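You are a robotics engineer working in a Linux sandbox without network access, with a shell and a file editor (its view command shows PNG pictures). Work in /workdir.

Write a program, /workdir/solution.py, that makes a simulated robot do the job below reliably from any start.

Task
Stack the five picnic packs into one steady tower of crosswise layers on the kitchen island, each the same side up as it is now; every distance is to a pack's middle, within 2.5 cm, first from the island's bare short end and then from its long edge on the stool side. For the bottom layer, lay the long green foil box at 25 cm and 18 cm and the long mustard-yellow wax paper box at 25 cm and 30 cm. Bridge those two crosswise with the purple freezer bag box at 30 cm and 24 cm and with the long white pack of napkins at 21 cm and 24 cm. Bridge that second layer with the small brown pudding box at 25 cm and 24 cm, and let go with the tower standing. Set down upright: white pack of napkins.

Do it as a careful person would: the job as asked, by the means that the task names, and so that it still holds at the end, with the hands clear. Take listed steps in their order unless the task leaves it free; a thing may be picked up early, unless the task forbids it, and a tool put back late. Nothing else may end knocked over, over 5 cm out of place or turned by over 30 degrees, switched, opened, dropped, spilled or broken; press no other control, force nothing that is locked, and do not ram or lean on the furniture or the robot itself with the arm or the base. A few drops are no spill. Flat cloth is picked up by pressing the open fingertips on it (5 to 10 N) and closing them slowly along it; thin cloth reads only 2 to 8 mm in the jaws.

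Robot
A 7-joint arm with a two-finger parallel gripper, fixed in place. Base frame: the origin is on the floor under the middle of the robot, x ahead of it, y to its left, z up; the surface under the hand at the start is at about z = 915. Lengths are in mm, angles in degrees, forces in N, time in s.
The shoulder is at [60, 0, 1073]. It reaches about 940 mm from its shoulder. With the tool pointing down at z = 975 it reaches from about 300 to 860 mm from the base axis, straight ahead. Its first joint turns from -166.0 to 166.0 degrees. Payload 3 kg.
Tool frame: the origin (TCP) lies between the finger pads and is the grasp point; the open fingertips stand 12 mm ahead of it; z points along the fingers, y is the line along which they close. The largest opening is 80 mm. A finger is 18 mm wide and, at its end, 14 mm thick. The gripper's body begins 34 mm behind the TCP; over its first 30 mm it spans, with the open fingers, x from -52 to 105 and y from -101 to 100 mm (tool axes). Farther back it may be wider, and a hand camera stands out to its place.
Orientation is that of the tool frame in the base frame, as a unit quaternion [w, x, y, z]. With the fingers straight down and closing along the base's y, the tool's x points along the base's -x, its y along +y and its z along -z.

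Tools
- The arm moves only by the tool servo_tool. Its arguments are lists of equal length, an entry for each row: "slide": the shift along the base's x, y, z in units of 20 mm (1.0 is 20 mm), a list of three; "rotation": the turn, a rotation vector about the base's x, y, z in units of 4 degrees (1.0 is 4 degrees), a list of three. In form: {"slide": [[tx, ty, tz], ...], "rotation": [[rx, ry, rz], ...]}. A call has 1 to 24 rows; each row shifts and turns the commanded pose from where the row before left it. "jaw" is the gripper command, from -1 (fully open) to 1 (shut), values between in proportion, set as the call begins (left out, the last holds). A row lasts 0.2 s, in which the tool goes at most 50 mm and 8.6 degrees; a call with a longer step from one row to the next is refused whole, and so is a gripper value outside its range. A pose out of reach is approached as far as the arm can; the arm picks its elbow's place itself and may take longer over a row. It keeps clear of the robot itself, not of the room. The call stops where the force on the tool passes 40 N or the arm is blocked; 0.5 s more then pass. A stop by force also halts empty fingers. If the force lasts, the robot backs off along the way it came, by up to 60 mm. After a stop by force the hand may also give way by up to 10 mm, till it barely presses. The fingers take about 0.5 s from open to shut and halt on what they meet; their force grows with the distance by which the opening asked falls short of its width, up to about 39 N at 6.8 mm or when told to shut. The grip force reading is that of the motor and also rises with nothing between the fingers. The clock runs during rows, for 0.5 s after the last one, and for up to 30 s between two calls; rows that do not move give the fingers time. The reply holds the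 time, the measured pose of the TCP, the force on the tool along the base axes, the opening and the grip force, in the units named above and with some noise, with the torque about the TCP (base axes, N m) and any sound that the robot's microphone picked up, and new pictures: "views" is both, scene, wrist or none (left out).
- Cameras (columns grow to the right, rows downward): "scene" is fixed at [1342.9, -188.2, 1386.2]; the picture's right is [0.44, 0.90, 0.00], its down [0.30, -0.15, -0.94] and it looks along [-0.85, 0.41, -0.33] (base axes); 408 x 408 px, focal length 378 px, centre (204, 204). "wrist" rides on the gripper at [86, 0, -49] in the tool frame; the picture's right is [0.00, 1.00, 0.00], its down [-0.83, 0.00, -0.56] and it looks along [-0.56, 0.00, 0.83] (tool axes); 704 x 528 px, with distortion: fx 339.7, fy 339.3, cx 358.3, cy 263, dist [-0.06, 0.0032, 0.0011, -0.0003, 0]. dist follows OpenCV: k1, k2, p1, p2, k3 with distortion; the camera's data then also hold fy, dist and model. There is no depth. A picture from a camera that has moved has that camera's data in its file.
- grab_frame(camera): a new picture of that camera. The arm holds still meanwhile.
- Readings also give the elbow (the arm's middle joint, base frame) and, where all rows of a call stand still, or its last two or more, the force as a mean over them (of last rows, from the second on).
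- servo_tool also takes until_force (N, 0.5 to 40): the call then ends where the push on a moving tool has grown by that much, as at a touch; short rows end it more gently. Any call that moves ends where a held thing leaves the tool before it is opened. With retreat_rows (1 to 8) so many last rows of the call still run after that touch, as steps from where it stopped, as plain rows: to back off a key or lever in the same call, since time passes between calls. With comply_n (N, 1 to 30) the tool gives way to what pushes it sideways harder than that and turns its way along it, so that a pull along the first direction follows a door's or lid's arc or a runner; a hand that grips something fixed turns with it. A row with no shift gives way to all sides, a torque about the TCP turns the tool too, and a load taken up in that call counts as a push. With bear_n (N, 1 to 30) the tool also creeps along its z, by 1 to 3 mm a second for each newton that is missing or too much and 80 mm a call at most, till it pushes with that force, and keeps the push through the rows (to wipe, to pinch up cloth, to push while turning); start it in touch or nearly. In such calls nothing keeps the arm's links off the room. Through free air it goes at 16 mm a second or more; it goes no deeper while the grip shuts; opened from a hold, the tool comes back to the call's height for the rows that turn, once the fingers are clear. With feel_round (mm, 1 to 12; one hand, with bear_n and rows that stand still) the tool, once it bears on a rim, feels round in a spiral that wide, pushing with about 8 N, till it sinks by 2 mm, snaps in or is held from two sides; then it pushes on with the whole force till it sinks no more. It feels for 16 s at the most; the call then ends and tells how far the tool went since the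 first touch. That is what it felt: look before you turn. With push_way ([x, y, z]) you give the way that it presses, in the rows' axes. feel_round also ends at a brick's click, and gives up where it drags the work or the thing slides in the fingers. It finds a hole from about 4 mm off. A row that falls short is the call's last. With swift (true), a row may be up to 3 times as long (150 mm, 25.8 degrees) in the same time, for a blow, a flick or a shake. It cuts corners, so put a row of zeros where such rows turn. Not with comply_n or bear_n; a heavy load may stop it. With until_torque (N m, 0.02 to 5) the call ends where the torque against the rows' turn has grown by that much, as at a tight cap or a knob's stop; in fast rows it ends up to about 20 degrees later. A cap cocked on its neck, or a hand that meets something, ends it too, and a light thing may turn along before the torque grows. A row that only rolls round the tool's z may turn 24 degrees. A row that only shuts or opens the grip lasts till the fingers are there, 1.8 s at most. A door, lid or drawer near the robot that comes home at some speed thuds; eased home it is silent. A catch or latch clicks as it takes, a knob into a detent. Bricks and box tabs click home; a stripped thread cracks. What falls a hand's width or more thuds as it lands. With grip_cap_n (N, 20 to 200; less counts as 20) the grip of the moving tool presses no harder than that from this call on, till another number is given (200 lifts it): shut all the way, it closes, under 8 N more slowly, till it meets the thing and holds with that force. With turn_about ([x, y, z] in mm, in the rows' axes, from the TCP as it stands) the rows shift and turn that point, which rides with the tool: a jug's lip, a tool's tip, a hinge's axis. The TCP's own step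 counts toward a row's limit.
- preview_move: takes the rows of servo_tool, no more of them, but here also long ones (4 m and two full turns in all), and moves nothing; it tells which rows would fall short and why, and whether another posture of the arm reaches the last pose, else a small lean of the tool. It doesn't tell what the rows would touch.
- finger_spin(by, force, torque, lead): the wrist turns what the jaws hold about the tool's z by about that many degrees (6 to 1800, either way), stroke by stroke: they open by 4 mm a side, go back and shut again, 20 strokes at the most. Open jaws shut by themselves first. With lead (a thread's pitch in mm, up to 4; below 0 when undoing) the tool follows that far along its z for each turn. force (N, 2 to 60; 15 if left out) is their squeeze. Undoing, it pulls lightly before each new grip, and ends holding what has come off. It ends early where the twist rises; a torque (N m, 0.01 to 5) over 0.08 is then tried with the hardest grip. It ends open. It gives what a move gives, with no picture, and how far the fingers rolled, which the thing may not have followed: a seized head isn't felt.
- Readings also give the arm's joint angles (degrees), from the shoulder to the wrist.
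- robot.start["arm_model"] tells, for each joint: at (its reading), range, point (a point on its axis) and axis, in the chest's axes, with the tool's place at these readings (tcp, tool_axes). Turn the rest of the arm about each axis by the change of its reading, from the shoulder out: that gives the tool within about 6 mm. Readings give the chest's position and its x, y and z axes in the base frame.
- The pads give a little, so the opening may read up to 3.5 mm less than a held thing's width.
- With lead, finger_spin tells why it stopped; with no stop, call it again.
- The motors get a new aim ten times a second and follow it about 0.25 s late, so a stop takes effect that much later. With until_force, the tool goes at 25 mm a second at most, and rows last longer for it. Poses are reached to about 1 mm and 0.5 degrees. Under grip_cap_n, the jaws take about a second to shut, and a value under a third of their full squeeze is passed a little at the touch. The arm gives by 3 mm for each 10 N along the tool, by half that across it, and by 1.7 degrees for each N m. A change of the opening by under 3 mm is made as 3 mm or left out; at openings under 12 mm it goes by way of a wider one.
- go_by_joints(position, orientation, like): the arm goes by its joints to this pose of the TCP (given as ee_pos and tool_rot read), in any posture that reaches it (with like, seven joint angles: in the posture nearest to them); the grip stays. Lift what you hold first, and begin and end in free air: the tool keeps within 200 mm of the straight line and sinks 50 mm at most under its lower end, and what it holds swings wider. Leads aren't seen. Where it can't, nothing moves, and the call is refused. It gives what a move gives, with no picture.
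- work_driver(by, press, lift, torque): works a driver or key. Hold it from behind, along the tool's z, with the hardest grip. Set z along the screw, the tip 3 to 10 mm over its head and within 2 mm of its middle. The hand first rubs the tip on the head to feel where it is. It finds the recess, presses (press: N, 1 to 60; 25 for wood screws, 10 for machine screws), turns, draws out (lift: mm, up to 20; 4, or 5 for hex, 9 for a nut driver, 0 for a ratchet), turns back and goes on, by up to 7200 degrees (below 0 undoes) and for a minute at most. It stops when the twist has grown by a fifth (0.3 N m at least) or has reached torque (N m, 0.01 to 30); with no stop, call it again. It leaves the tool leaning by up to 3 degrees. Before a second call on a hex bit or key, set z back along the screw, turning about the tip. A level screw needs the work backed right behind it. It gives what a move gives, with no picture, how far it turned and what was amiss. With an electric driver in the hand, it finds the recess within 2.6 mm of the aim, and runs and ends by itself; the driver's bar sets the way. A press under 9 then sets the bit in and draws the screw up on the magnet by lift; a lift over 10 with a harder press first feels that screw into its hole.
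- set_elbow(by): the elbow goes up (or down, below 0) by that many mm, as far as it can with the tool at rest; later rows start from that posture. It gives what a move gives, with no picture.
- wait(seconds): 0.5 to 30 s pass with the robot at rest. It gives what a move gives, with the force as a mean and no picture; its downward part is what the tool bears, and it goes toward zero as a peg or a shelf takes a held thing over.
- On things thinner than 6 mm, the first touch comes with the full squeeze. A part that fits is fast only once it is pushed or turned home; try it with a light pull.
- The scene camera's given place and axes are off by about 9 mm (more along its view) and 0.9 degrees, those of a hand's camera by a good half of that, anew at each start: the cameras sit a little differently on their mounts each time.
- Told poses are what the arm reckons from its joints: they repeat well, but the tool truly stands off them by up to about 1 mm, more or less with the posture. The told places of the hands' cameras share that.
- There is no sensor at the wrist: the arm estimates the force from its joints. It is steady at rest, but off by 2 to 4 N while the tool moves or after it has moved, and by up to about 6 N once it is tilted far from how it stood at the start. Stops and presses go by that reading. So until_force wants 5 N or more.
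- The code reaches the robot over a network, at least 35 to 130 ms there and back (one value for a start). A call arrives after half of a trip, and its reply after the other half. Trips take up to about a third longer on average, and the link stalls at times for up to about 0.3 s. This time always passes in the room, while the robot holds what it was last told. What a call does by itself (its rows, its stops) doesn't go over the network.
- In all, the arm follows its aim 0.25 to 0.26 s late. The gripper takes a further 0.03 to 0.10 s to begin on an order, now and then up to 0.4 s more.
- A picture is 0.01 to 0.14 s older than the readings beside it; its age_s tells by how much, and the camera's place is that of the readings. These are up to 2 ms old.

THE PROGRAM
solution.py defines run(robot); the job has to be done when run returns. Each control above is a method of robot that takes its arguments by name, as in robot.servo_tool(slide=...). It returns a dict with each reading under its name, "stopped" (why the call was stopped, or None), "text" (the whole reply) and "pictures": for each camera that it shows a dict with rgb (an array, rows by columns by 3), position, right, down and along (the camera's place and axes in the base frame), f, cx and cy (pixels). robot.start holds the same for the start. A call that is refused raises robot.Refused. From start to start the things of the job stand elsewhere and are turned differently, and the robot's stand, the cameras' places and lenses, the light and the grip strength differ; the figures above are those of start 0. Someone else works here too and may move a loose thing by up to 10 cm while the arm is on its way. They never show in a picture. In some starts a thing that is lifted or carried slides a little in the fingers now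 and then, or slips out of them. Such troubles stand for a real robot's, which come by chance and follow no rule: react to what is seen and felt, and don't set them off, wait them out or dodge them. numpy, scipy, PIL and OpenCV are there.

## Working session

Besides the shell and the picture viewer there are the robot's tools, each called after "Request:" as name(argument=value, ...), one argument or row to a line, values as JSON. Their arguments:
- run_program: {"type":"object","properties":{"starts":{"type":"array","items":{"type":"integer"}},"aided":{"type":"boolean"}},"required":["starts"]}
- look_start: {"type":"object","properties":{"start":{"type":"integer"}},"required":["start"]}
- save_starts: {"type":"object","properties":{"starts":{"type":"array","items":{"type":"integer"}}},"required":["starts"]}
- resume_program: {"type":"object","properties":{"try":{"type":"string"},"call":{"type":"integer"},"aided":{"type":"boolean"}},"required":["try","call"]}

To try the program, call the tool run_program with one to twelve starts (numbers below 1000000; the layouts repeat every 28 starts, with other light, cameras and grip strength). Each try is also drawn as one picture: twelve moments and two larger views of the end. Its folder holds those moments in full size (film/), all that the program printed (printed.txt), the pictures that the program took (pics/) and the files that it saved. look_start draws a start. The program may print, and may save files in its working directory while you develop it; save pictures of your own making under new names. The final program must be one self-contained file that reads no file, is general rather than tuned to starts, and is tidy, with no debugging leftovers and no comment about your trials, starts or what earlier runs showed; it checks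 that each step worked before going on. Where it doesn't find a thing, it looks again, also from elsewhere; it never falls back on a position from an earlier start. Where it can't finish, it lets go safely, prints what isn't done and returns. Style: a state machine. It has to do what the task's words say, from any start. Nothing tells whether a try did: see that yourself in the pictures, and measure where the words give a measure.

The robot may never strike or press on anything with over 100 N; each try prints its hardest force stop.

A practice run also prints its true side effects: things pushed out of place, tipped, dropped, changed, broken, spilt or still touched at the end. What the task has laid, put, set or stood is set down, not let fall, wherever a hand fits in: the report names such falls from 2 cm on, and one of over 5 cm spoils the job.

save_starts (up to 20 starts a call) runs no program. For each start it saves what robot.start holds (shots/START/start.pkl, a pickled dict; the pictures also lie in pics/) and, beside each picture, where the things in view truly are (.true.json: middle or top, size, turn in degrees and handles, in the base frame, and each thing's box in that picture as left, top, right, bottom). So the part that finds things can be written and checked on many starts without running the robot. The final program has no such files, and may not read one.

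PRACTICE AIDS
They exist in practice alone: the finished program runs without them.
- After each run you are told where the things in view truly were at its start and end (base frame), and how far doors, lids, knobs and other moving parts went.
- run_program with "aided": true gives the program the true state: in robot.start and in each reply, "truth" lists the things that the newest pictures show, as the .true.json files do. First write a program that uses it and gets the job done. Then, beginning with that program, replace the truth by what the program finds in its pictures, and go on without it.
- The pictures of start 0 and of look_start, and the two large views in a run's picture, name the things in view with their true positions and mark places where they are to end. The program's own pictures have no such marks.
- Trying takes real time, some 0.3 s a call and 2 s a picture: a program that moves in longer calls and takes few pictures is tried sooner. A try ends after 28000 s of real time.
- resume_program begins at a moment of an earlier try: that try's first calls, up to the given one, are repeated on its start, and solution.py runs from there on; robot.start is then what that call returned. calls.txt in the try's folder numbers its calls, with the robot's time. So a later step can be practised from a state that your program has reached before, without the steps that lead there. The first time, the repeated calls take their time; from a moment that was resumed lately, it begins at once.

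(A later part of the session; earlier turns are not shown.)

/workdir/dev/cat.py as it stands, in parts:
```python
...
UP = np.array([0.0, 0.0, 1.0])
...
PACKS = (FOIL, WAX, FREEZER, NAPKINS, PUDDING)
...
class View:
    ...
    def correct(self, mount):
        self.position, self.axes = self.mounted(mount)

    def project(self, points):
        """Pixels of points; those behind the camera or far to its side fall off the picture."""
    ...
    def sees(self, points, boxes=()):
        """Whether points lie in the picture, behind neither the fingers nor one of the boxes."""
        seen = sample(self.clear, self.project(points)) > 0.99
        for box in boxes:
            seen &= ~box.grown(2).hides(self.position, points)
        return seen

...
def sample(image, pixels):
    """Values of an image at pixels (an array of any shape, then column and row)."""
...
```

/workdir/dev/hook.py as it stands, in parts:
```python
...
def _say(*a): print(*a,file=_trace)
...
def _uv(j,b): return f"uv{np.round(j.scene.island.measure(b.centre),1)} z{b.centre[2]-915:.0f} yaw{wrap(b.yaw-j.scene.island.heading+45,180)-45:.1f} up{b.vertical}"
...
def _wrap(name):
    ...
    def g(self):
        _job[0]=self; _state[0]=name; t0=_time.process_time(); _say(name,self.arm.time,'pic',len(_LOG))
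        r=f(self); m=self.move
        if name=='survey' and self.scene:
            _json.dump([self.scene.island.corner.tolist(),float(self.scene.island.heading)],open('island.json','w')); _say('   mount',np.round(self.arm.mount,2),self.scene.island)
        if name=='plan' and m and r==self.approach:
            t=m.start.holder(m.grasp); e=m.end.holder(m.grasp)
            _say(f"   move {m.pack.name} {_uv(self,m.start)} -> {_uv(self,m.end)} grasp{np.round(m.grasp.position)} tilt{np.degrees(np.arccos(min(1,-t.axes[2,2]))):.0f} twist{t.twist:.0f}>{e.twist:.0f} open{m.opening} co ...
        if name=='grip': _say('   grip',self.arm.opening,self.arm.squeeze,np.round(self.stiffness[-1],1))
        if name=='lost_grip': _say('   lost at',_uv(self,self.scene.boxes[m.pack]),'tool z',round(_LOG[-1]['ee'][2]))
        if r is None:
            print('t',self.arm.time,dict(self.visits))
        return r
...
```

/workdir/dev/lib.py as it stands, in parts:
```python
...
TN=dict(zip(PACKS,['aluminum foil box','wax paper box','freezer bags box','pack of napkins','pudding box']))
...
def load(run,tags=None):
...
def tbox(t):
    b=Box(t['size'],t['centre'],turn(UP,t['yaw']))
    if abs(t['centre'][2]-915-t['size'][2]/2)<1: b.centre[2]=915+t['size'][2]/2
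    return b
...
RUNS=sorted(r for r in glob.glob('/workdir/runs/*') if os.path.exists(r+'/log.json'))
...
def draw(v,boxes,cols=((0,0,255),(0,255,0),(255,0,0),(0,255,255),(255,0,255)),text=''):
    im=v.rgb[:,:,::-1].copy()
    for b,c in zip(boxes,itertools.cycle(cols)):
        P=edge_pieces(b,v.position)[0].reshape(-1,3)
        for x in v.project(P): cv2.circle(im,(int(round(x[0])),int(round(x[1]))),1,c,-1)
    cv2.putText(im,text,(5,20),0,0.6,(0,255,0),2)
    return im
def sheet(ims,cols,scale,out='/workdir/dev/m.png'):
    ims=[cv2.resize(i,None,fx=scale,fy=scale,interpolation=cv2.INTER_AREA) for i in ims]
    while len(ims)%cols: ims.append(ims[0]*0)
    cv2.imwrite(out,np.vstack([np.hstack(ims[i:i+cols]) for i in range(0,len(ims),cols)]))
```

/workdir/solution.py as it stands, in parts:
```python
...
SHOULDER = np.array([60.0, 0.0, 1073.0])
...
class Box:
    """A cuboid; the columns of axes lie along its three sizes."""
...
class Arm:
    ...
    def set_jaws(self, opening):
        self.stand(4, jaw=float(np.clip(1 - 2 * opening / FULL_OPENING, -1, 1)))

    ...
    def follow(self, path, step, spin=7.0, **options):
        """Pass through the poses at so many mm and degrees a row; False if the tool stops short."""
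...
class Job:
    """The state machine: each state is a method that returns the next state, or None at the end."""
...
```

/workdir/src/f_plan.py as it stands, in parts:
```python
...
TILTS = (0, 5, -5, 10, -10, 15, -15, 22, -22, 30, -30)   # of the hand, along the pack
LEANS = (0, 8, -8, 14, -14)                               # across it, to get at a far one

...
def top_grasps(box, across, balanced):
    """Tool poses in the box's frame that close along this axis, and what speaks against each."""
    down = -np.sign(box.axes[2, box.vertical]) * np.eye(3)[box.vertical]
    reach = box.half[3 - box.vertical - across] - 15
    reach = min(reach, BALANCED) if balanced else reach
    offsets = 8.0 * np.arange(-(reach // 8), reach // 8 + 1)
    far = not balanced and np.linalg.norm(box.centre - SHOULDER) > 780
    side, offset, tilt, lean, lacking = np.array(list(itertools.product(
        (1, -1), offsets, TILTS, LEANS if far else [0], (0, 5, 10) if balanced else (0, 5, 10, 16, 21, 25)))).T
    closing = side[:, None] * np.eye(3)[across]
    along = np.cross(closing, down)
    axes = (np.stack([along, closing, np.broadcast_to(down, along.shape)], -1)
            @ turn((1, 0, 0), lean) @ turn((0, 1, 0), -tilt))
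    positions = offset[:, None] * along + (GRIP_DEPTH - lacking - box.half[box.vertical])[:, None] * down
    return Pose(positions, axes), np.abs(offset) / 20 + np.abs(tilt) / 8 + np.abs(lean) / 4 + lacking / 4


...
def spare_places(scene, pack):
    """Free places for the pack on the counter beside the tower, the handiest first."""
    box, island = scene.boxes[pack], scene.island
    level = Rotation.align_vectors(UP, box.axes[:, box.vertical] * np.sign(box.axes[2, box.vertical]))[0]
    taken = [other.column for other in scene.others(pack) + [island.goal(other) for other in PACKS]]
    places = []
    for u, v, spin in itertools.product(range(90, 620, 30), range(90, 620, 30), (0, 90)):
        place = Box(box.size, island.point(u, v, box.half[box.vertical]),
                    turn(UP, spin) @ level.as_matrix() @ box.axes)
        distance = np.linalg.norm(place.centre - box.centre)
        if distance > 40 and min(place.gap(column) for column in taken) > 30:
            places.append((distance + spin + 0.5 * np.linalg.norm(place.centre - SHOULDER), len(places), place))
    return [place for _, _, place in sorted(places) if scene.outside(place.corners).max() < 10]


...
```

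```bash
cd /workdir && python - <<'E'
def sub(f,a,b,n=1):
    s=open(f).read(); assert s.count(a)>=1,(f,a); open(f,'w').write(s.replace(a,b,n))
sub('src/f_plan.py','''LEANS = (0, 8, -8, 14, -14)                               # across it, to get at a far one''','''LEANS = (0, 8, -8, 14, -14, 20, -20)                      # across it, to get at a far one''')
sub('src/f_plan.py','''    side, offset, tilt, lean, lacking = np.array(list(itertools.product(
        (1, -1), offsets, TILTS, LEANS if far else [0],''','''    tipping = np.degrees(np.arctan2(box.size[across], box.size[box.vertical]))
    leans = [lean for lean in LEANS if abs(lean) <= far * 0.6 * tipping]
    side, offset, tilt, lean, lacking = np.array(list(itertools.product(
        (1, -1), offsets, TILTS, leans,''')
sub('src/f_plan.py','''            places.append((distance + spin + 0.5 * np.linalg.norm(place.centre - SHOULDER), len(places), place))
''','''            radius = np.linalg.norm(place.centre - SHOULDER)
            places.append((distance + spin + 0.5 * radius + 2 * max(radius - 720, 0), len(places), place))
''')
E
cat > dev/slip.py <<'E'

# ---- emulated slips (development only)
_rng=np.random.default_rng(); _dropped=set()
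_carry=Job.carry
def _c(self):
    m=self.move; arm=self.arm; sc=self.scene
    if m.pack.layer and m.pack not in _dropped and m.end.centre[2]>sc.island.height+70 and _rng.random()<_PSLIP[m.pack.name[:3]]:
        _dropped.add(m.pack); _state[0]='carry'
        z=m.route.position[:,2]; ok=np.flatnonzero(z>z[0]+20)
        k=int(_rng.choice(ok[ok<58])) if _rng.random()<0.9 else 60
        arm.follow(m.route[0],8); arm.follow(m.route[:k+1],16,5.0)
        b=Box(m.pack.size,arm.pose.position-arm.pose.axes@m.grasp.axes.T@m.grasp.position,arm.pose.axes@m.grasp.axes.T)
        _say('   EMULATED SLIP',m.pack.name,k,_uv(self,b))
        arm.set_jaws(m.width+6)
        if k<60: arm.follow(m.route[k+1:k+4],16,5.0)
        return self.lost_grip
    return _carry(self)
_c.__name__='carry'; Job.carry=_c
_PSLIP={'fre':0.5,'pac':0.8,'pud':1.0}
E
cat > dev/build.sh <<'E'
#!/bin/bash
cd /workdir
case "$1" in
 final) cat src/*.py > solution.py;;
 slip) cat src/*.py dev/hook.py dev/slip.py > solution.py;;
 *) cat src/*.py dev/hook.py > solution.py;;
esac
python -m py_compile solution.py && wc -l solution.py
E
python - <<'E'
s=open('/workdir/dev/hook.py').read()
s=s.replace("        if r is None:","""        if name=='survey' and not _T.get('pv'):
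            _T['pv']={}
            try:
                pv=self.robot.preview_move(slide=[[0,0,-5],[20,0,0],[10,0,0],[-20,0,0]],rotation=[[0,0,0]]*4); _say('PREVIEW',{k:v for k,v in pv.items()})
            except Exception as e: _say('PREVIEW',repr(e))
        if r is None:""")
open('/workdir/dev/hook.py','w').write(s)
E
dev/build.sh slip
```

```text
1347 solution.py
```

Request:
run_program(
  starts=[1,2,3,4,5,6,7,8,9,10,11,13],
  aided=true,
)

```text
start 1: the program ran to its end; ended at 367 s after 170 calls; force stops 0; side effects: box was dropped, not set down; pudding box was let fall 13 cm into its place; picture: runs/012_start1/film.png
truly, at the start (base frame, mm): aluminum foil box middle [533.0, 530.0, 940.0], turned -135.0 degrees; island end top [573.0, 290.0, 915.0], turned -135.0 degrees; wax paper box middle [678.0, 479.0, 937.0], turned -135.0 degrees; freezer bags box middle [753.0, 262.0, 952.0], turned -45.0 degrees; pack of napkins middle [578.0, -57.0, 952.0], turned -135.0 degrees; pudding box middle [582.0, 129.0, 951.0], turned -45.0 degrees
truly, at the end (base frame, mm): aluminum foil box middle [380.0, 317.0, 940.0], turned -135.0 degrees; island end top [573.0, 290.0, 915.0], turned -135.0 degrees; wax paper box middle [465.0, 231.0, 937.0], turned -135.0 degrees; freezer bags box middle [501.0, 11.0, 952.0], turned -45.0 degrees; pack of napkins middle [396.0, 243.0, 1001.0], turned -45.0 degrees; pudding box middle [559.0, 223.0, 930.0], turned -135.0 degrees; lid middle [933.0, 0.0, 1158.0], turned -135.0 degrees; bread roll middle [758.0, -164.0, 962.0]; water bottle middle [933.0, 0.0, 1039.0], turned -135.0 degrees; coupon book middle [728.0, -184.0, 937.0], turned -151.0 degrees
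The freezer bag box slipped out of the fingers.
The pack of napkins slipped out of the fingers.
The pudding box slipped out of the fingers.
Not in the tower: freezer bag box, pudding box
t 366.7 {'survey': 1, 'inspect': 7, 'plan': 10, 'approach': 9, 'grip': 8, 'carry': 8, 'set_down': 5, 'check': 5, 'lost_grip': 3, 'search': 3, 'give_up': 1}

start 2: the program ran to its end; ended at 185 s after 94 calls; force stops 1, the hardest at 40 N; side effects: wrap box was dropped, not set down; freezer bags box was let fall 10 cm into its place; picture: runs/012_start2/film.png
truly, at the start (base frame, mm): aluminum foil box middle [473.0, 439.0, 940.0], turned -135.0 degrees; island end top [537.0, 184.0, 915.0], turned -135.0 degrees; wax paper box middle [629.0, 375.0, 937.0], turned -135.0 degrees; freezer bags box middle [714.0, 163.0, 952.0], turned -45.0 degrees; pack of napkins middle [551.0, -185.0, 952.0], turned -135.0 degrees; pudding box middle [592.0, 86.0, 951.0], turned -45.0 degrees
truly, at the end (base frame, mm): aluminum foil box middle [348.0, 210.0, 940.0], turned -135.0 degrees; island end top [537.0, 184.0, 915.0], turned -135.0 degrees; wax paper box middle [432.0, 125.0, 937.0], turned -135.0 degrees; freezer bags box middle [581.0, 301.0, 942.0], turned -42.0 degrees; pack of napkins middle [551.0, -185.0, 952.0], turned -135.0 degrees; pudding box middle [592.0, 86.0, 951.0], turned -45.0 degrees
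The freezer bag box slipped out of the fingers.
Not in the tower: freezer bag box, pack of napkins, pudding box
t 185.4 {'survey': 1, 'inspect': 4, 'plan': 5, 'approach': 4, 'grip': 4, 'carry': 4, 'set_down': 3, 'check': 3, 'turn_back': 1, 'search': 2, 'lost_grip': 1, 'give_up': 1}

start 3: the program ran to its end; ended at 765 s after 407 calls; force stops 0; side effects: pack of napkins was let fall 3 cm into its place; picture: runs/012_start3/film.png
truly, at the start (base frame, mm): aluminum foil box middle [508.0, 542.0, 940.0], turned -135.0 degrees; island end top [608.0, 255.0, 915.0], turned -135.0 degrees; wax paper box middle [700.0, 446.0, 937.0], turned -135.0 degrees; freezer bags box middle [813.0, 205.0, 952.0], turned -45.0 degrees; pack of napkins middle [640.0, -50.0, 952.0], turned -135.0 degrees; pudding box middle [708.0, 165.0, 951.0], turned -45.0 degrees
truly, at the end (base frame, mm): aluminum foil box middle [417.0, 278.0, 940.0], turned -135.0 degrees; island end top [608.0, 255.0, 915.0], turned -135.0 degrees; wax paper box middle [502.0, 193.0, 937.0], turned -134.0 degrees; freezer bags box middle [495.0, 271.0, 1001.0], turned -45.0 degrees; pack of napkins middle [494.0, 81.0, 985.0], turned -44.0 degrees; pudding box middle [708.0, 165.0, 951.0], turned -45.0 degrees; lid middle [969.0, -35.0, 1158.0], turned -135.0 degrees
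The pack of napkins slipped out of the fingers.
Not in the tower: pack of napkins, pudding box
t 764.9 {'survey': 1, 'inspect': 31, 'plan': 46, 'approach': 46, 'grip': 5, 'carry': 5, 'set_down': 4, 'check': 4, 'lost_grip': 1, 'search': 15}

start 4: the program ran to its end; ended at 308 s after 146 calls; force stops 0; side effects: box was dropped, not set down; pudding box was let fall 5 cm into its place; picture: runs/012_start4/film.png
truly, at the start (base frame, mm): aluminum foil box middle [573.0, 502.0, 940.0], turned -135.0 degrees; island end top [573.0, 219.0, 915.0], turned -135.0 degrees; wax paper box middle [700.0, 382.0, 937.0], turned -135.0 degrees; freezer bags box middle [800.0, 186.0, 952.0], turned -45.0 degrees; pack of napkins middle [672.0, 1.0, 952.0], turned -135.0 degrees; pudding box middle [649.0, 89.0, 951.0], turned -45.0 degrees
truly, at the end (base frame, mm): aluminum foil box middle [384.0, 242.0, 940.0], turned -135.0 degrees; island end top [573.0, 219.0, 915.0], turned -135.0 degrees; wax paper box middle [468.0, 158.0, 937.0], turned -135.0 degrees; freezer bags box middle [460.0, 235.0, 1001.0], turned -45.0 degrees; pack of napkins middle [397.0, 173.0, 1001.0], turned -45.0 degrees; pudding box middle [622.0, 145.0, 930.0], turned 9.0 degrees; lid middle [933.0, -71.0, 1158.0], turned -135.0 degrees
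The pack of napkins slipped out of the fingers.
The pudding box slipped out of the fingers.
Not in the tower: pudding box
t 308.0 {'survey': 1, 'inspect': 6, 'plan': 8, 'approach': 7, 'grip': 7, 'carry': 7, 'set_down': 5, 'check': 5, 'lost_grip': 2, 'search': 2, 'give_up': 1}

start 5: the program ran to its end; ended at 670 s after 345 calls; force stops 0; side effects: napkins was dropped, not set down; pack of napkins was let fall 5 cm into its place; picture: runs/012_start5/film.png
truly, at the start (base frame, mm): aluminum foil box middle [573.0, 502.0, 940.0], turned -135.0 degrees; island end top [573.0, 219.0, 915.0], turned -135.0 degrees; wax paper box middle [727.0, 373.0, 937.0], turned -135.0 degrees; freezer bags box middle [819.0, 194.0, 952.0], turned -45.0 degrees; pack of napkins middle [590.0, -107.0, 952.0], turned -135.0 degrees; pudding box middle [686.0, 143.0, 951.0], turned -45.0 degrees
truly, at the end (base frame, mm): aluminum foil box middle [381.0, 243.0, 940.0], turned -135.0 degrees; island end top [573.0, 219.0, 915.0], turned -135.0 degrees; wax paper box middle [466.0, 159.0, 937.0], turned -135.0 degrees; freezer bags box middle [459.0, 237.0, 1001.0], turned -45.0 degrees; pack of napkins middle [490.0, 43.0, 980.0], turned -44.0 degrees; pudding box middle [686.0, 143.0, 951.0], turned -45.0 degrees; lid middle [933.0, -71.0, 1158.0], turned -135.0 degrees; bread roll middle [758.0, -235.0, 962.0]; coupon book middle [728.0, -255.0, 937.0], turned -151.0 degrees; crossword book middle [753.0, -237.0, 921.0], turned -147.0 degrees
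The pack of napkins slipped out of the fingers.
Not in the tower: pack of napkins, pudding box
t 669.5 {'survey': 1, 'inspect': 43, 'plan': 46, 'approach': 46, 'search': 3, 'grip': 4, 'carry': 4, 'set_down': 3, 'check': 3, 'lost_grip': 1}

start 6: the program ran to its end; ended at 236 s after 108 calls; force stops 0; side effects: napkins tipped; napkins was dropped, not set down; pack of napkins was let fall 10 cm into its place; picture: runs/012_start6/film.png
truly, at the start (base frame, mm): aluminum foil box middle [5.0, 702.0, 940.0], turned -90.0 degrees; island end top [250.0, 560.0, 915.0], turned -90.0 degrees; wax paper box middle [198.0, 767.0, 937.0], turned -90.0 degrees; freezer bags box middle [409.0, 649.0, 952.0], turned 0.0 degrees; pack of napkins middle [481.0, 366.0, 952.0], turned -90.0 degrees; pudding box middle [343.0, 541.0, 951.0], turned 0.0 degrees
truly, at the end (base frame, mm): aluminum foil box middle [98.0, 443.0, 940.0], turned -90.0 degrees; island end top [250.0, 560.0, 915.0], turned -90.0 degrees; wax paper box middle [218.0, 442.0, 937.0], turned -90.0 degrees; freezer bags box middle [159.0, 492.0, 1001.0], turned 0.0 degrees; pack of napkins middle [365.0, 368.0, 933.0], turned -48.0 degrees; pudding box middle [343.0, 541.0, 951.0], turned 0.0 degrees; lid middle [710.0, 610.0, 1158.0], turned -90.0 degrees; bread roll middle [702.0, 370.0, 962.0]
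The freezer bag box slipped out of the fingers.
The pack of napkins slipped out of the fingers.
Not in the tower: pack of napkins, pudding box
t 236.2 {'survey': 1, 'inspect': 4, 'plan': 6, 'approach': 5, 'grip': 5, 'carry': 5, 'set_down': 3, 'check': 3, 'lost_grip': 2, 'search': 2, 'give_up': 1}

start 7: the program crashed; ended at 272 s after 132 calls; force stops 0; side effects: box is still touched; picture: runs/012_start7/film.png
truly, at the start (base frame, mm): aluminum foil box middle [511.0, 457.0, 940.0], turned -135.0 degrees; island end top [573.0, 219.0, 915.0], turned -135.0 degrees; wax paper box middle [706.0, 390.0, 937.0], turned -135.0 degrees; freezer bags box middle [738.0, 190.0, 952.0], turned -45.0 degrees; pack of napkins middle [609.0, 2.0, 952.0], turned -135.0 degrees; pudding box middle [585.0, 106.0, 951.0], turned -45.0 degrees
truly, at the end (base frame, mm): aluminum foil box middle [382.0, 244.0, 940.0], turned -135.0 degrees; wax paper box middle [467.0, 159.0, 937.0], turned -135.0 degrees; freezer bags box middle [461.0, 237.0, 1001.0], turned -45.0 degrees; pack of napkins middle [397.0, 173.0, 1001.0], turned -45.0 degrees; pudding box middle [585.0, 105.0, 951.0], turned -45.0 degrees; wrapped straw middle [948.0, 127.0, 918.0], turned -143.0 degrees; bread roll middle [758.0, -235.0, 962.0]; crossword book middle [753.0, -237.0, 921.0], turned -147.0 degrees; coupon book middle [728.0, -255.0, 937.0], turned -151.0 degrees; water bottle middle [933.0, -71.0, 1039.0], turned -135.0 degrees
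The wax paper box slipped out of the fingers.
Traceback (most recent call last):
  File "solution.py", line 1269, in run
    Job(robot).run()
    ~~~~~~~~~~~~~~^^
  File "solution.py", line 1062, in run
    state = state()
  File "solution.py", line 1338, in _c
    k=int(_rng.choice(ok[ok<58])) if _rng.random()<0.9 else 60
          ~~~~~~~~~~~^^^^^^^^^^^
  File "numpy/random/_generator.pyx", line 869, in numpy.random._generator.Generator.choice
ValueError: a cannot be empty unless no samples are taken

start 8: the program crashed; ended at 158 s after 75 calls; force stops 0; side effects: wrap box is still touched; picture: runs/012_start8/film.png
truly, at the start (base frame, mm): aluminum foil box middle [539.0, 399.0, 940.0], turned -135.0 degrees; island end top [537.0, 184.0, 915.0], turned -135.0 degrees; wax paper box middle [655.0, 377.0, 937.0], turned -135.0 degrees; freezer bags box middle [708.0, 174.0, 952.0], turned -45.0 degrees; pack of napkins middle [558.0, -134.0, 952.0], turned -135.0 degrees; pudding box middle [613.0, 156.0, 951.0], turned -45.0 degrees; lid middle [898.0, -106.0, 1158.0], turned -135.0 degrees; bread roll middle [723.0, -270.0, 962.0]
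truly, at the end (base frame, mm): aluminum foil box middle [347.0, 210.0, 940.0], turned -135.0 degrees; wax paper box middle [431.0, 124.0, 937.0], turned -135.0 degrees; freezer bags box middle [539.0, 317.0, 953.0], turned -46.0 degrees; pack of napkins middle [558.0, -134.0, 952.0], turned -135.0 degrees; wrapped straw middle [912.0, 92.0, 918.0], turned -143.0 degrees
The freezer bag box slipped out of the fingers.
Traceback (most recent call last):
  File "solution.py", line 1269, in run
    Job(robot).run()
    ~~~~~~~~~~~~~~^^
  File "solution.py", line 1062, in run
    state = state()
  File "solution.py", line 1338, in _c
    k=int(_rng.choice(ok[ok<58])) if _rng.random()<0.9 else 60
          ~~~~~~~~~~~^^^^^^^^^^^
  File "numpy/random/_generator.pyx", line 869, in numpy.random._generator.Generator.choice
ValueError: a cannot be empty unless no samples are taken

start 9: the program ran to its end; ended at 379 s after 178 calls; force stops 0; side effects: none; picture: runs/012_start9/film.png
truly, at the start (base frame, mm): aluminum foil box middle [562.0, 484.0, 940.0], turned -135.0 degrees; island end top [573.0, 290.0, 915.0], turned -135.0 degrees; wax paper box middle [695.0, 456.0, 937.0], turned -135.0 degrees; freezer bags box middle [735.0, 257.0, 952.0], turned -45.0 degrees; pack of napkins middle [583.0, 3.0, 952.0], turned -135.0 degrees; pudding box middle [646.0, 206.0, 951.0], turned -45.0 degrees
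truly, at the end (base frame, mm): aluminum foil box middle [386.0, 320.0, 940.0], turned -135.0 degrees; island end top [573.0, 290.0, 915.0], turned -135.0 degrees; wax paper box middle [465.0, 230.0, 937.0], turned -135.0 degrees; freezer bags box middle [461.0, 306.0, 1001.0], turned -45.0 degrees; pack of napkins middle [394.0, 244.0, 1001.0], turned -45.0 degrees; pudding box middle [424.0, 272.0, 1075.0], turned 45.0 degrees
The pack of napkins slipped out of the fingers.
The pudding box slipped out of the fingers.
The tower stands.
t 379.0 {'survey': 1, 'inspect': 7, 'plan': 9, 'approach': 9, 'grip': 8, 'carry': 8, 'set_down': 6, 'check': 6, 'search': 3, 'lost_grip': 2, 'review': 1}

start 10: the program ran to its end; ended at 342 s after 168 calls; force stops 0; side effects: none; picture: runs/012_start10/film.png
truly, at the start (base frame, mm): aluminum foil box middle [114.0, 645.0, 940.0], turned -90.0 degrees; island end top [250.0, 510.0, 915.0], turned -90.0 degrees; wax paper box middle [278.0, 732.0, 937.0], turned -90.0 degrees; freezer bags box middle [430.0, 620.0, 952.0], turned 0.0 degrees; pack of napkins middle [508.0, 444.0, 952.0], turned -90.0 degrees; pudding box middle [413.0, 507.0, 951.0], turned 0.0 degrees
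truly, at the end (base frame, mm): aluminum foil box middle [99.0, 393.0, 940.0], turned -90.0 degrees; wax paper box middle [218.0, 392.0, 937.0], turned -90.0 degrees; freezer bags box middle [160.0, 444.0, 1001.0], turned 0.0 degrees; pack of napkins middle [160.0, 353.0, 1001.0], turned 0.0 degrees; pudding box middle [158.0, 393.0, 1075.0], turned 90.0 degrees
The freezer bag box slipped out of the fingers.
The pack of napkins slipped out of the fingers.
The pudding box slipped out of the fingers.
The tower stands.
t 341.9 {'survey': 1, 'inspect': 6, 'plan': 8, 'approach': 8, 'grip': 8, 'carry': 8, 'set_down': 5, 'check': 5, 'lost_grip': 3, 'search': 3, 'review': 1}

start 11: the program ran to its end; ended at 188 s after 90 calls; force stops 0; side effects: napkins tipped; napkins was dropped, not set down; freezer bags box was let fall 2 cm into its place; pack of napkins was let fall 9 cm into its place; picture: runs/012_start11/film.png
truly, at the start (base frame, mm): aluminum foil box middle [559.0, 426.0, 940.0], turned -135.0 degrees; island end top [573.0, 219.0, 915.0], turned -135.0 degrees; wax paper box middle [665.0, 410.0, 937.0], turned -135.0 degrees; freezer bags box middle [748.0, 173.0, 952.0], turned -45.0 degrees; pack of napkins middle [540.0, -106.0, 952.0], turned -135.0 degrees; pudding box middle [669.0, 123.0, 951.0], turned -45.0 degrees
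truly, at the end (base frame, mm): aluminum foil box middle [383.0, 242.0, 940.0], turned -135.0 degrees; island end top [573.0, 219.0, 915.0], turned -135.0 degrees; wax paper box middle [469.0, 158.0, 937.0], turned -135.0 degrees; freezer bags box middle [464.0, 232.0, 1001.0], turned -45.0 degrees; pack of napkins middle [518.0, 8.0, 933.0], turned -97.0 degrees; pudding box middle [669.0, 123.0, 951.0], turned -45.0 degrees; lid middle [933.0, -71.0, 1158.0], turned -135.0 degrees; bread roll middle [758.0, -235.0, 962.0]; water bottle middle [933.0, -71.0, 1039.0], turned -135.0 degrees
The freezer bag box slipped out of the fingers.
The pack of napkins slipped out of the fingers.
Not in the tower: pack of napkins, pudding box
t 187.5 {'survey': 1, 'inspect': 3, 'plan': 5, 'approach': 4, 'grip': 4, 'carry': 4, 'set_down': 2, 'check': 2, 'lost_grip': 2, 'search': 2, 'give_up': 1}

start 13: the program ran to its end; ended at 306 s after 146 calls; force stops 0; side effects: napkins tipped; pack of napkins was let fall 4 cm into its place; picture: runs/012_start13/film.png
truly, at the start (base frame, mm): aluminum foil box middle [118.0, 646.0, 940.0], turned -90.0 degrees; island end top [250.0, 510.0, 915.0], turned -90.0 degrees; wax paper box middle [230.0, 728.0, 937.0], turned -90.0 degrees; freezer bags box middle [415.0, 630.0, 952.0], turned 0.0 degrees; pack of napkins middle [437.0, 403.0, 952.0], turned -90.0 degrees; pudding box middle [318.0, 536.0, 951.0], turned 0.0 degrees; bread roll middle [702.0, 320.0, 962.0]; lid middle [710.0, 560.0, 1158.0], turned -90.0 degrees; coupon book middle [695.0, 285.0, 937.0], turned -106.0 degrees; crossword book middle [700.0, 315.0, 921.0], turned -102.0 degrees
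truly, at the end (base frame, mm): aluminum foil box middle [101.0, 390.0, 940.0], turned -90.0 degrees; island end top [250.0, 510.0, 915.0], turned -90.0 degrees; wax paper box middle [221.0, 391.0, 937.0], turned -90.0 degrees; freezer bags box middle [159.0, 443.0, 1001.0], turned 0.0 degrees; pack of napkins middle [293.0, 330.0, 988.0], turned -29.0 degrees; pudding box middle [318.0, 536.0, 951.0], turned 0.0 degrees; lid middle [710.0, 560.0, 1158.0], turned -90.0 degrees; bread roll middle [702.0, 320.0, 962.0]; coupon book middle [695.0, 285.0, 937.0], turned -106.0 degrees; crossword book middle [700.0, 315.0, 921.0], turned -102.0 degrees; water bottle middle [710.0, 560.0, 1039.0], turned -90.0 degrees
The freezer bag box slipped out of the fingers.
The pack of napkins slipped out of the fingers.
Not in the tower: pack of napkins, pudding box
t 305.9 {'survey': 1, 'inspect': 7, 'plan': 10, 'approach': 8, 'grip': 5, 'carry': 5, 'set_down': 3, 'check': 3, 'lost_grip': 2, 'search': 4, 'give_up': 1}
```

```bash
cd /workdir && grep PREVIEW runs/012_start1/trace.txt; grep -H "EMULATED\|held thing\|stop.*40 N" runs/012_*/trace.txt | cut -c6-200; cd dev; cat > t_fall.py <<'E'
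from lib import *
ims=[]
for run in RUNS:
    if not any(k in run for k in sys.argv[1:]): continue
    V=load(run); prev=None
    for i,v in enumerate(V):
        if v.e['tag']=='search' and V[i-1].e['tag']=='approach' and i+2<len(V):
            T=V[i+2].e['truth']; bad=[(p.name[:3],T[TN[p]].get('tilt'),T[TN[p]]['centre'][2]-915) for p in PACKS if T[TN[p]].get('tilt',0)>3]
            if bad and bad!=prev:
                prev=bad; print(run,i,bad)
                ims.append(draw(V[i+1],[],text=f"{run[-7:]} {i} {bad}"))
sheet(ims,3,0.7)
E
python t_fall.py 012_
```

```text
PREVIEW {'stopped': None, 'text': 'would fall short: row 2, 3, 4 (row 2: the arm is stretched; short by 122.0 mm and 0.0 degrees; another posture of the arm reaches the last pose)', 'would fall short': 'row 2, 3, 4 (row 2: the arm is stretched; short by 122.0 mm and 0.0 degrees; another posture of the arm reaches the last pose)', 'truth': [{'name': 'aluminum foil box', 'centre': [533.0, 530.0, 940.0], 'size': [310.0, 50.0, 50.0], 'yaw': -135.0, 'tilt': 0, 'foot_top_z': [915.0, 965.0]}, {'name': 'island end', 'top': [573.0, 290.0, 915.0], 'size': [640.0, 540.0], 'yaw': -135.0}, {'name': 'wax paper box', 'centre': [678.0, 479.0, 937.0], 'size': [310.0, 45.0, 45.0], 'yaw': -135.0, 'tilt': 0, 'foot_top_z': [915.0, 960.0]}, {'name': 'freezer bags box', 'centre': [753.0, 262.0, 952.0], 'size': [210.0, 55.0, 75.0], 'yaw': -45.0, 'tilt': 0, 'foot_top_z': [915.0, 990.0]}, {'name': 'pack of napkins', 'centre': [578.0, -57.0, 952.0], 'size': [250.0, 36.0, 75.0], 'yaw': -135.0, 'tilt': 0, 'foot_top_z': [915.0, 990.0]}, {'name': 'pudding box', 'centre': [582.0, 129.0, 951.0], 'size': [85.0, 30.0, 72.0], 'yaw': -45.0, 'tilt': 0, 'foot_top_z': [915.0, 987.0]}, {'name': 'bread roll', 'centre': [758.0, -164.0, 962.0],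 'corners': [[778.0, -231.0, 957.0], [763.0, -99.0, 956.0], [742.0, -98.0, 961.0], [760.0, -236.0, 955.0]], 'top_z': 981.0}, {'name': 'coupon book', 'centre': [728.0, -184.0, 937.0], 'size': [170.0, 110.0, 18.0], 'yaw': -151.0, 'tilt': 0, 'foot_top_z': [928.0, 946.0]}], 'pictures': {}}
012_start1/trace.txt:   EMULATED SLIP freezer bag box 23 uv[475.9 376.6] z88 yaw-89.1 up2
012_start1/trace.txt:   EMULATED SLIP pack of napkins 50 uv[189.1 295.9] z127 yaw-104.9 up2
012_start1/trace.txt:   EMULATED SLIP pudding box 30 uv[311.3 428.6] z147 yaw-0.0 up2
012_start10/trace.txt:   EMULATED SLIP freezer bag box 48 uv[374.  268.8] z127 yaw-90.2 up2
012_start10/trace.txt:   EMULATED SLIP pack of napkins 6 uv[268.7 560.9] z145 yaw-0.0 up2
012_start10/trace.txt:   EMULATED SLIP pudding box 52 uv[262.8 281.4] z201 yaw0.4 up2
012_start11/trace.txt:   EMULATED SLIP freezer bag box 60 uv[300.4 239.3] z129 yaw-90.3 up2
012_start11/trace.txt:   EMULATED SLIP pack of napkins 26 uv[146.8 407.4] z121 yaw39.4 up2
012_start13/trace.txt:   EMULATED SLIP freezer bag box 37 uv[467.1 240.3] z138 yaw-89.6 up2
012_start13/trace.txt:   EMULATED SLIP pack of napkins 41 uv[168.3 349.1] z127 yaw-118.0 up2
012_start2/trace.txt:   stop 85.5 stopped in row 2: the force on the tool passed its limit at 40 N (the  [434.6, 126.9, 956.5] [-1.3, 0.1, -0.7] 43.9 12.5
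012_start2/trace.txt:   EMULATED SLIP freezer bag box 38 uv[420.4 287.6] z128 yaw-90.1 up2
012_start3/trace.txt:   EMULATED SLIP pack of napkins 38 uv[163.9 360.3] z124 yaw-90.1 up2
012_start4/trace.txt:   EMULATED SLIP pack of napkins 34 uv[159.6 458.9] z122 yaw-120.2 up2
012_start4/trace.txt:   EMULATED SLIP pudding box 19 uv[320.2 460. ] z83 yaw-36.1 up2
012_start5/trace.txt:   EMULATED SLIP pack of napkins 33 uv[184.2 391.3] z124 yaw-90.3 up2
012_start6/trace.txt:   EMULATED SLIP freezer bag box 33 uv[479.2 253.3] z87 yaw-90.4 up2
012_start6/trace.txt:   EMULATED SLIP pack of napkins 28 uv[144.4 411.8] z120 yaw41.7 up2
012_start7/trace.txt:   stop 119.1 stopped in row 6: the held thing left the tool; the commanded pose is  [522.4, 248.3, 972.0] [-0.3, 0.0, 0.9] 40.3 0.0
012_start8/trace.txt:   stop 125.5 stopped in row 9: the held thing left the tool; the commanded pose is  [531.2, 286.6, 1054.0] [0.5, 0.4, -0.3] 50.4 0.0
012_start9/trace.txt:   EMULATED SLIP pack of napkins 33 uv[157.8 378.2] z124 yaw-90.2 up2
012_start9/trace.txt:   EMULATED SLIP pudding box 52 uv[277.2 288.4] z202 yaw0.4 up2
/workdir/runs/012_start1 30 [('pud', 90, 15.0)]
/workdir/runs/012_start11 18 [('pac', 90, 18.0)]
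/workdir/runs/012_start13 25 [('pac', 38, 73.0)]
/workdir/runs/012_start2 19 [('fre', 90, 27.0)]
/workdir/runs/012_start3 20 [('pac', 16, 70.0)]
/workdir/runs/012_start4 27 [('pud', 90, 15.0)]
/workdir/runs/012_start5 21 [('pac', 13, 65.0)]
/workdir/runs/012_start6 21 [('pac', 90, 18.0)]
/workdir/runs/012_start9 21 [('pac', 14, 67.0)]
```

View /workdir/dev/m.png

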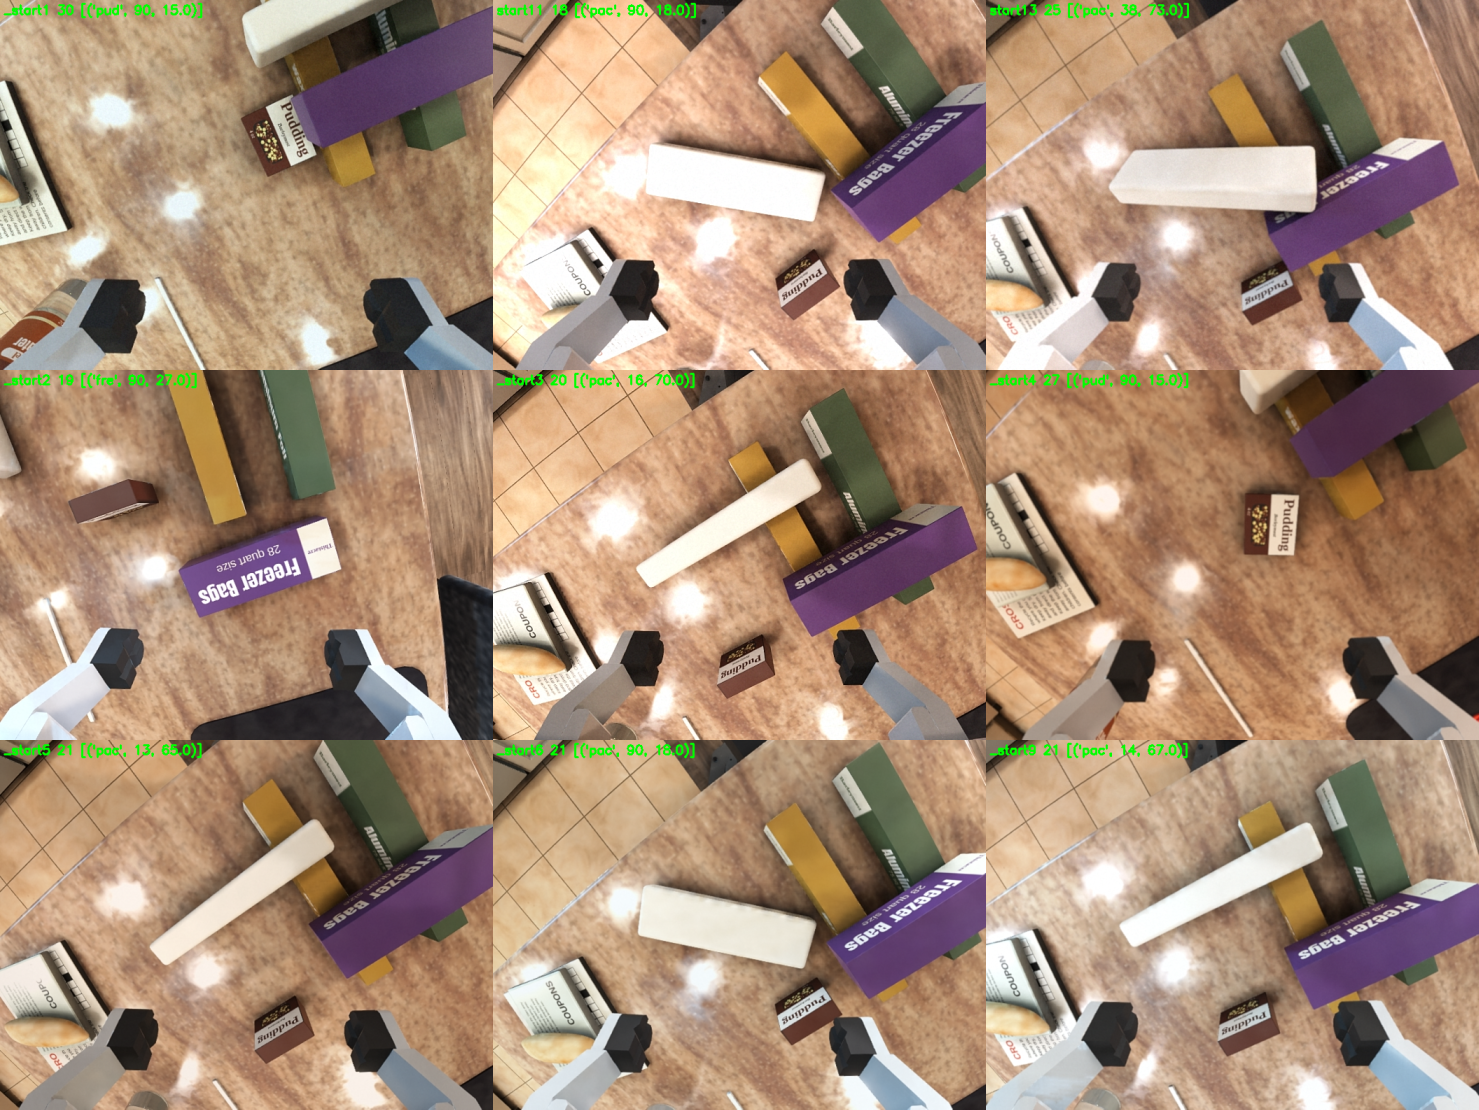

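```bash
cd /workdir && grep -n -B12 -A22 "passed its limit" runs/012_start2/trace.txt | grep -v PREVIEW | cut -c1-260; grep -n "8[0-9]\.[0-9] s\|  8[0-9]\.[0-9]" runs/012_start2/calls.txt | cut -c1-400 | head; sed -n 30,42p runs/012_start2/calls.txt | cut -c1-250
```

```text
33-      fit foil bo 1 uv[249.9 179.6] z25 yaw-0.3 up2 moved 0.4 1.31 1.35 err[-0.7  0.8  0. ]
34-inspect 62.4 pic 9
35-      fit wax pap 1 uv[565.3 262.8] z22 yaw-0.3 up2 moved 1.0 1.30 1.40 err[-0.6 -0.1  0.5]
36-plan 66.9 pic 10
37-   move wax paper box uv[565.3 262.8] z22 yaw-0.3 up2 -> uv[250. 300.] z22 yaw0.0 up2 grasp[0. 0. 4.] tilt0 twist11>26 open69.0 cost1.5 cpu0.5
38-approach 66.9 pic 10
39-      fit wax pap 1 uv[565.6 262.1] z22 yaw0.1 up2 moved 0.8 1.43 1.49 err[-0.3  0.6  0.5]
40-grip 71.6 pic 11
41-   grip 44.1 16.4 7.6
42-carry 78.6 pic 11
43-   short [3.4 2.2 9.4] [4.9, -17.0, 14.5, 155.1, 6.6, 40.6, -30.6]
44-turn_back 84.5 pic 11
45:   stop 85.5 stopped in row 2: the force on the tool passed its limit at 40 N (the  [434.6, 126.9, 956.5] [-1.3, 0.1, -0.7] 43.9 12.5
46-   short [-194.  -247.6    4.3] [4.8, -16.3, 14.6, 154.9, 6.3, 40.9, -30.3]
47-set_down 85.5 pic 11
48-   stop 89.1 stopped in row 15: the force on the tool changed by as much as was ask [445.8, 140.9, 956.5] [-1.2, 1.1, 0.1] 43.7 16.1
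49-   short [-182.3 -234.1   23.5] [4.9, -13.8, 15.7, 152.4, 5.4, 40.5, -28.3]
50-   stop 90.2 stopped in row 2: the force on the tool changed by as much as was aske [446.4, 141.3, 956.4] [-1.3, 0.8, -0.3] 43.7 16.7
51-   short [-181.7 -233.7   23.4] [4.9, -13.6, 15.7, 152.3, 5.4, 40.5, -28.3]
52-check 94.0 pic 11
53-      fit wax pap 1 uv[561.4 288.7] z22 yaw4.8 up2 moved 26.8 0.05 0.27 
54-inspect 99.1 pic 12
55-search 99.1 pic 12
56-      fit wax pap 3 uv[562.6 288.7] z22 yaw4.5 up2 moved 26.7 0.05 0.20 
57-      fit wax pap 3 uv[421.4 299.4] z22 yaw-0.6 up2 moved 27.4 0.56 -0.01 
58-      fit wax pap 3 uv[360.  298.8] z22 yaw-0.5 up2 moved 9.1 0.81 -0.08 
59-      fit wax pap 3 uv[290.5 298.1] z22 yaw-0.6 up2 moved 50.0 1.20 1.21 err[-0.3  0.5  0.5]
60-plan 111.1 pic 15
61-   move wax paper box uv[290.5 298.1] z22 yaw-0.6 up2 -> uv[250. 300.] z22 yaw0.0 up2 grasp[-16.   0.   4.] tilt0 twist24>28 open69.0 cost2.2 cpu0.7
62-approach 111.1 pic 15
63-      fit wax pap 1 uv[290.5 298. ] z22 yaw-0.6 up2 moved 0.0 1.45 1.40 err[-0.4  0.5  0.5]
64-grip 118.1 pic 16
65-   grip 43.9 15.1 7.0
66-carry 125.1 pic 16
67-set_down 127.3 pic 16
42:42 84.5 s servo_tool
43:43 85.5 s servo_tool
44:44 89.1 s servo_tool
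94:94 185.4 s servo_tool
30 61.6 s servo_tool
31 62.4 s servo_tool
32 63.8 s servo_tool
33 66.2 s servo_tool
34 66.9 s servo_tool
35 68.9 s servo_tool
36 70.9 s servo_tool
37 71.6 s servo_tool
38 73.0 s servo_tool
39 76.8 s servo_tool
40 78.6 s servo_tool
41 79.5 s servo_tool
42 84.5 s servo_tool
```

```bash
cd /workdir/dev && cat > t_faces.py <<'E'
from lib import *
best={}
for run in [r for r in RUNS if '011_' in r or '012_' in r]:
    for v in load(run):
        if not v.e['boxes']: continue
        v.correct(np.array(v.e['mount']))
        for p in PACKS:
            t=v.e['truth'].get(TN[p])
            if not t or t['tilt']>2 or v.e['tag'] not in('search','review','inspect','check'): continue
            b=tbox(t); oth=[tbox(v.e['truth'][TN[q]]) for q in PACKS if q is not p and TN[q] in v.e['truth']]
            for ax,sg in ((1,1),(1,-1),(0,1),(0,-1)):
                n=b.axes[:,ax]*sg; c=b.centre+n*b.half[ax]; d=v.position-c; q=(d@n)/np.linalg.norm(d)**2
                o=1-ax; xs=np.arange(-b.half[o],b.half[o],0.5); zs=np.arange(b.half[2],-b.half[2],-0.5)
                if q<=best.get((p,ax,sg),(0,))[0]: continue
                right=np.cross(UP,n); G=c+xs[None,:,None]*right+zs[:,None,None]*UP
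                if v.sees(G[::8,::8],oth).mean()<0.97: continue
                best[p,ax,sg]=(q,sample(v.rgb,v.project(G))[:,:,::-1])
im=np.full((5*165,1600,3),90,np.uint8)
for i,p in enumerate(PACKS):
    x=5
    for k in ((1,1),(1,-1),(0,1),(0,-1)):
        if (p,*k) in best:
            f=best[(p,*k)][1]; im[i*165:i*165+f.shape[0],x:x+f.shape[1]]=f; x+=f.shape[1]+15
        else: x+=60
cv2.imwrite('m.png',im)
E
python t_faces.py
```

```text
(no output)
```

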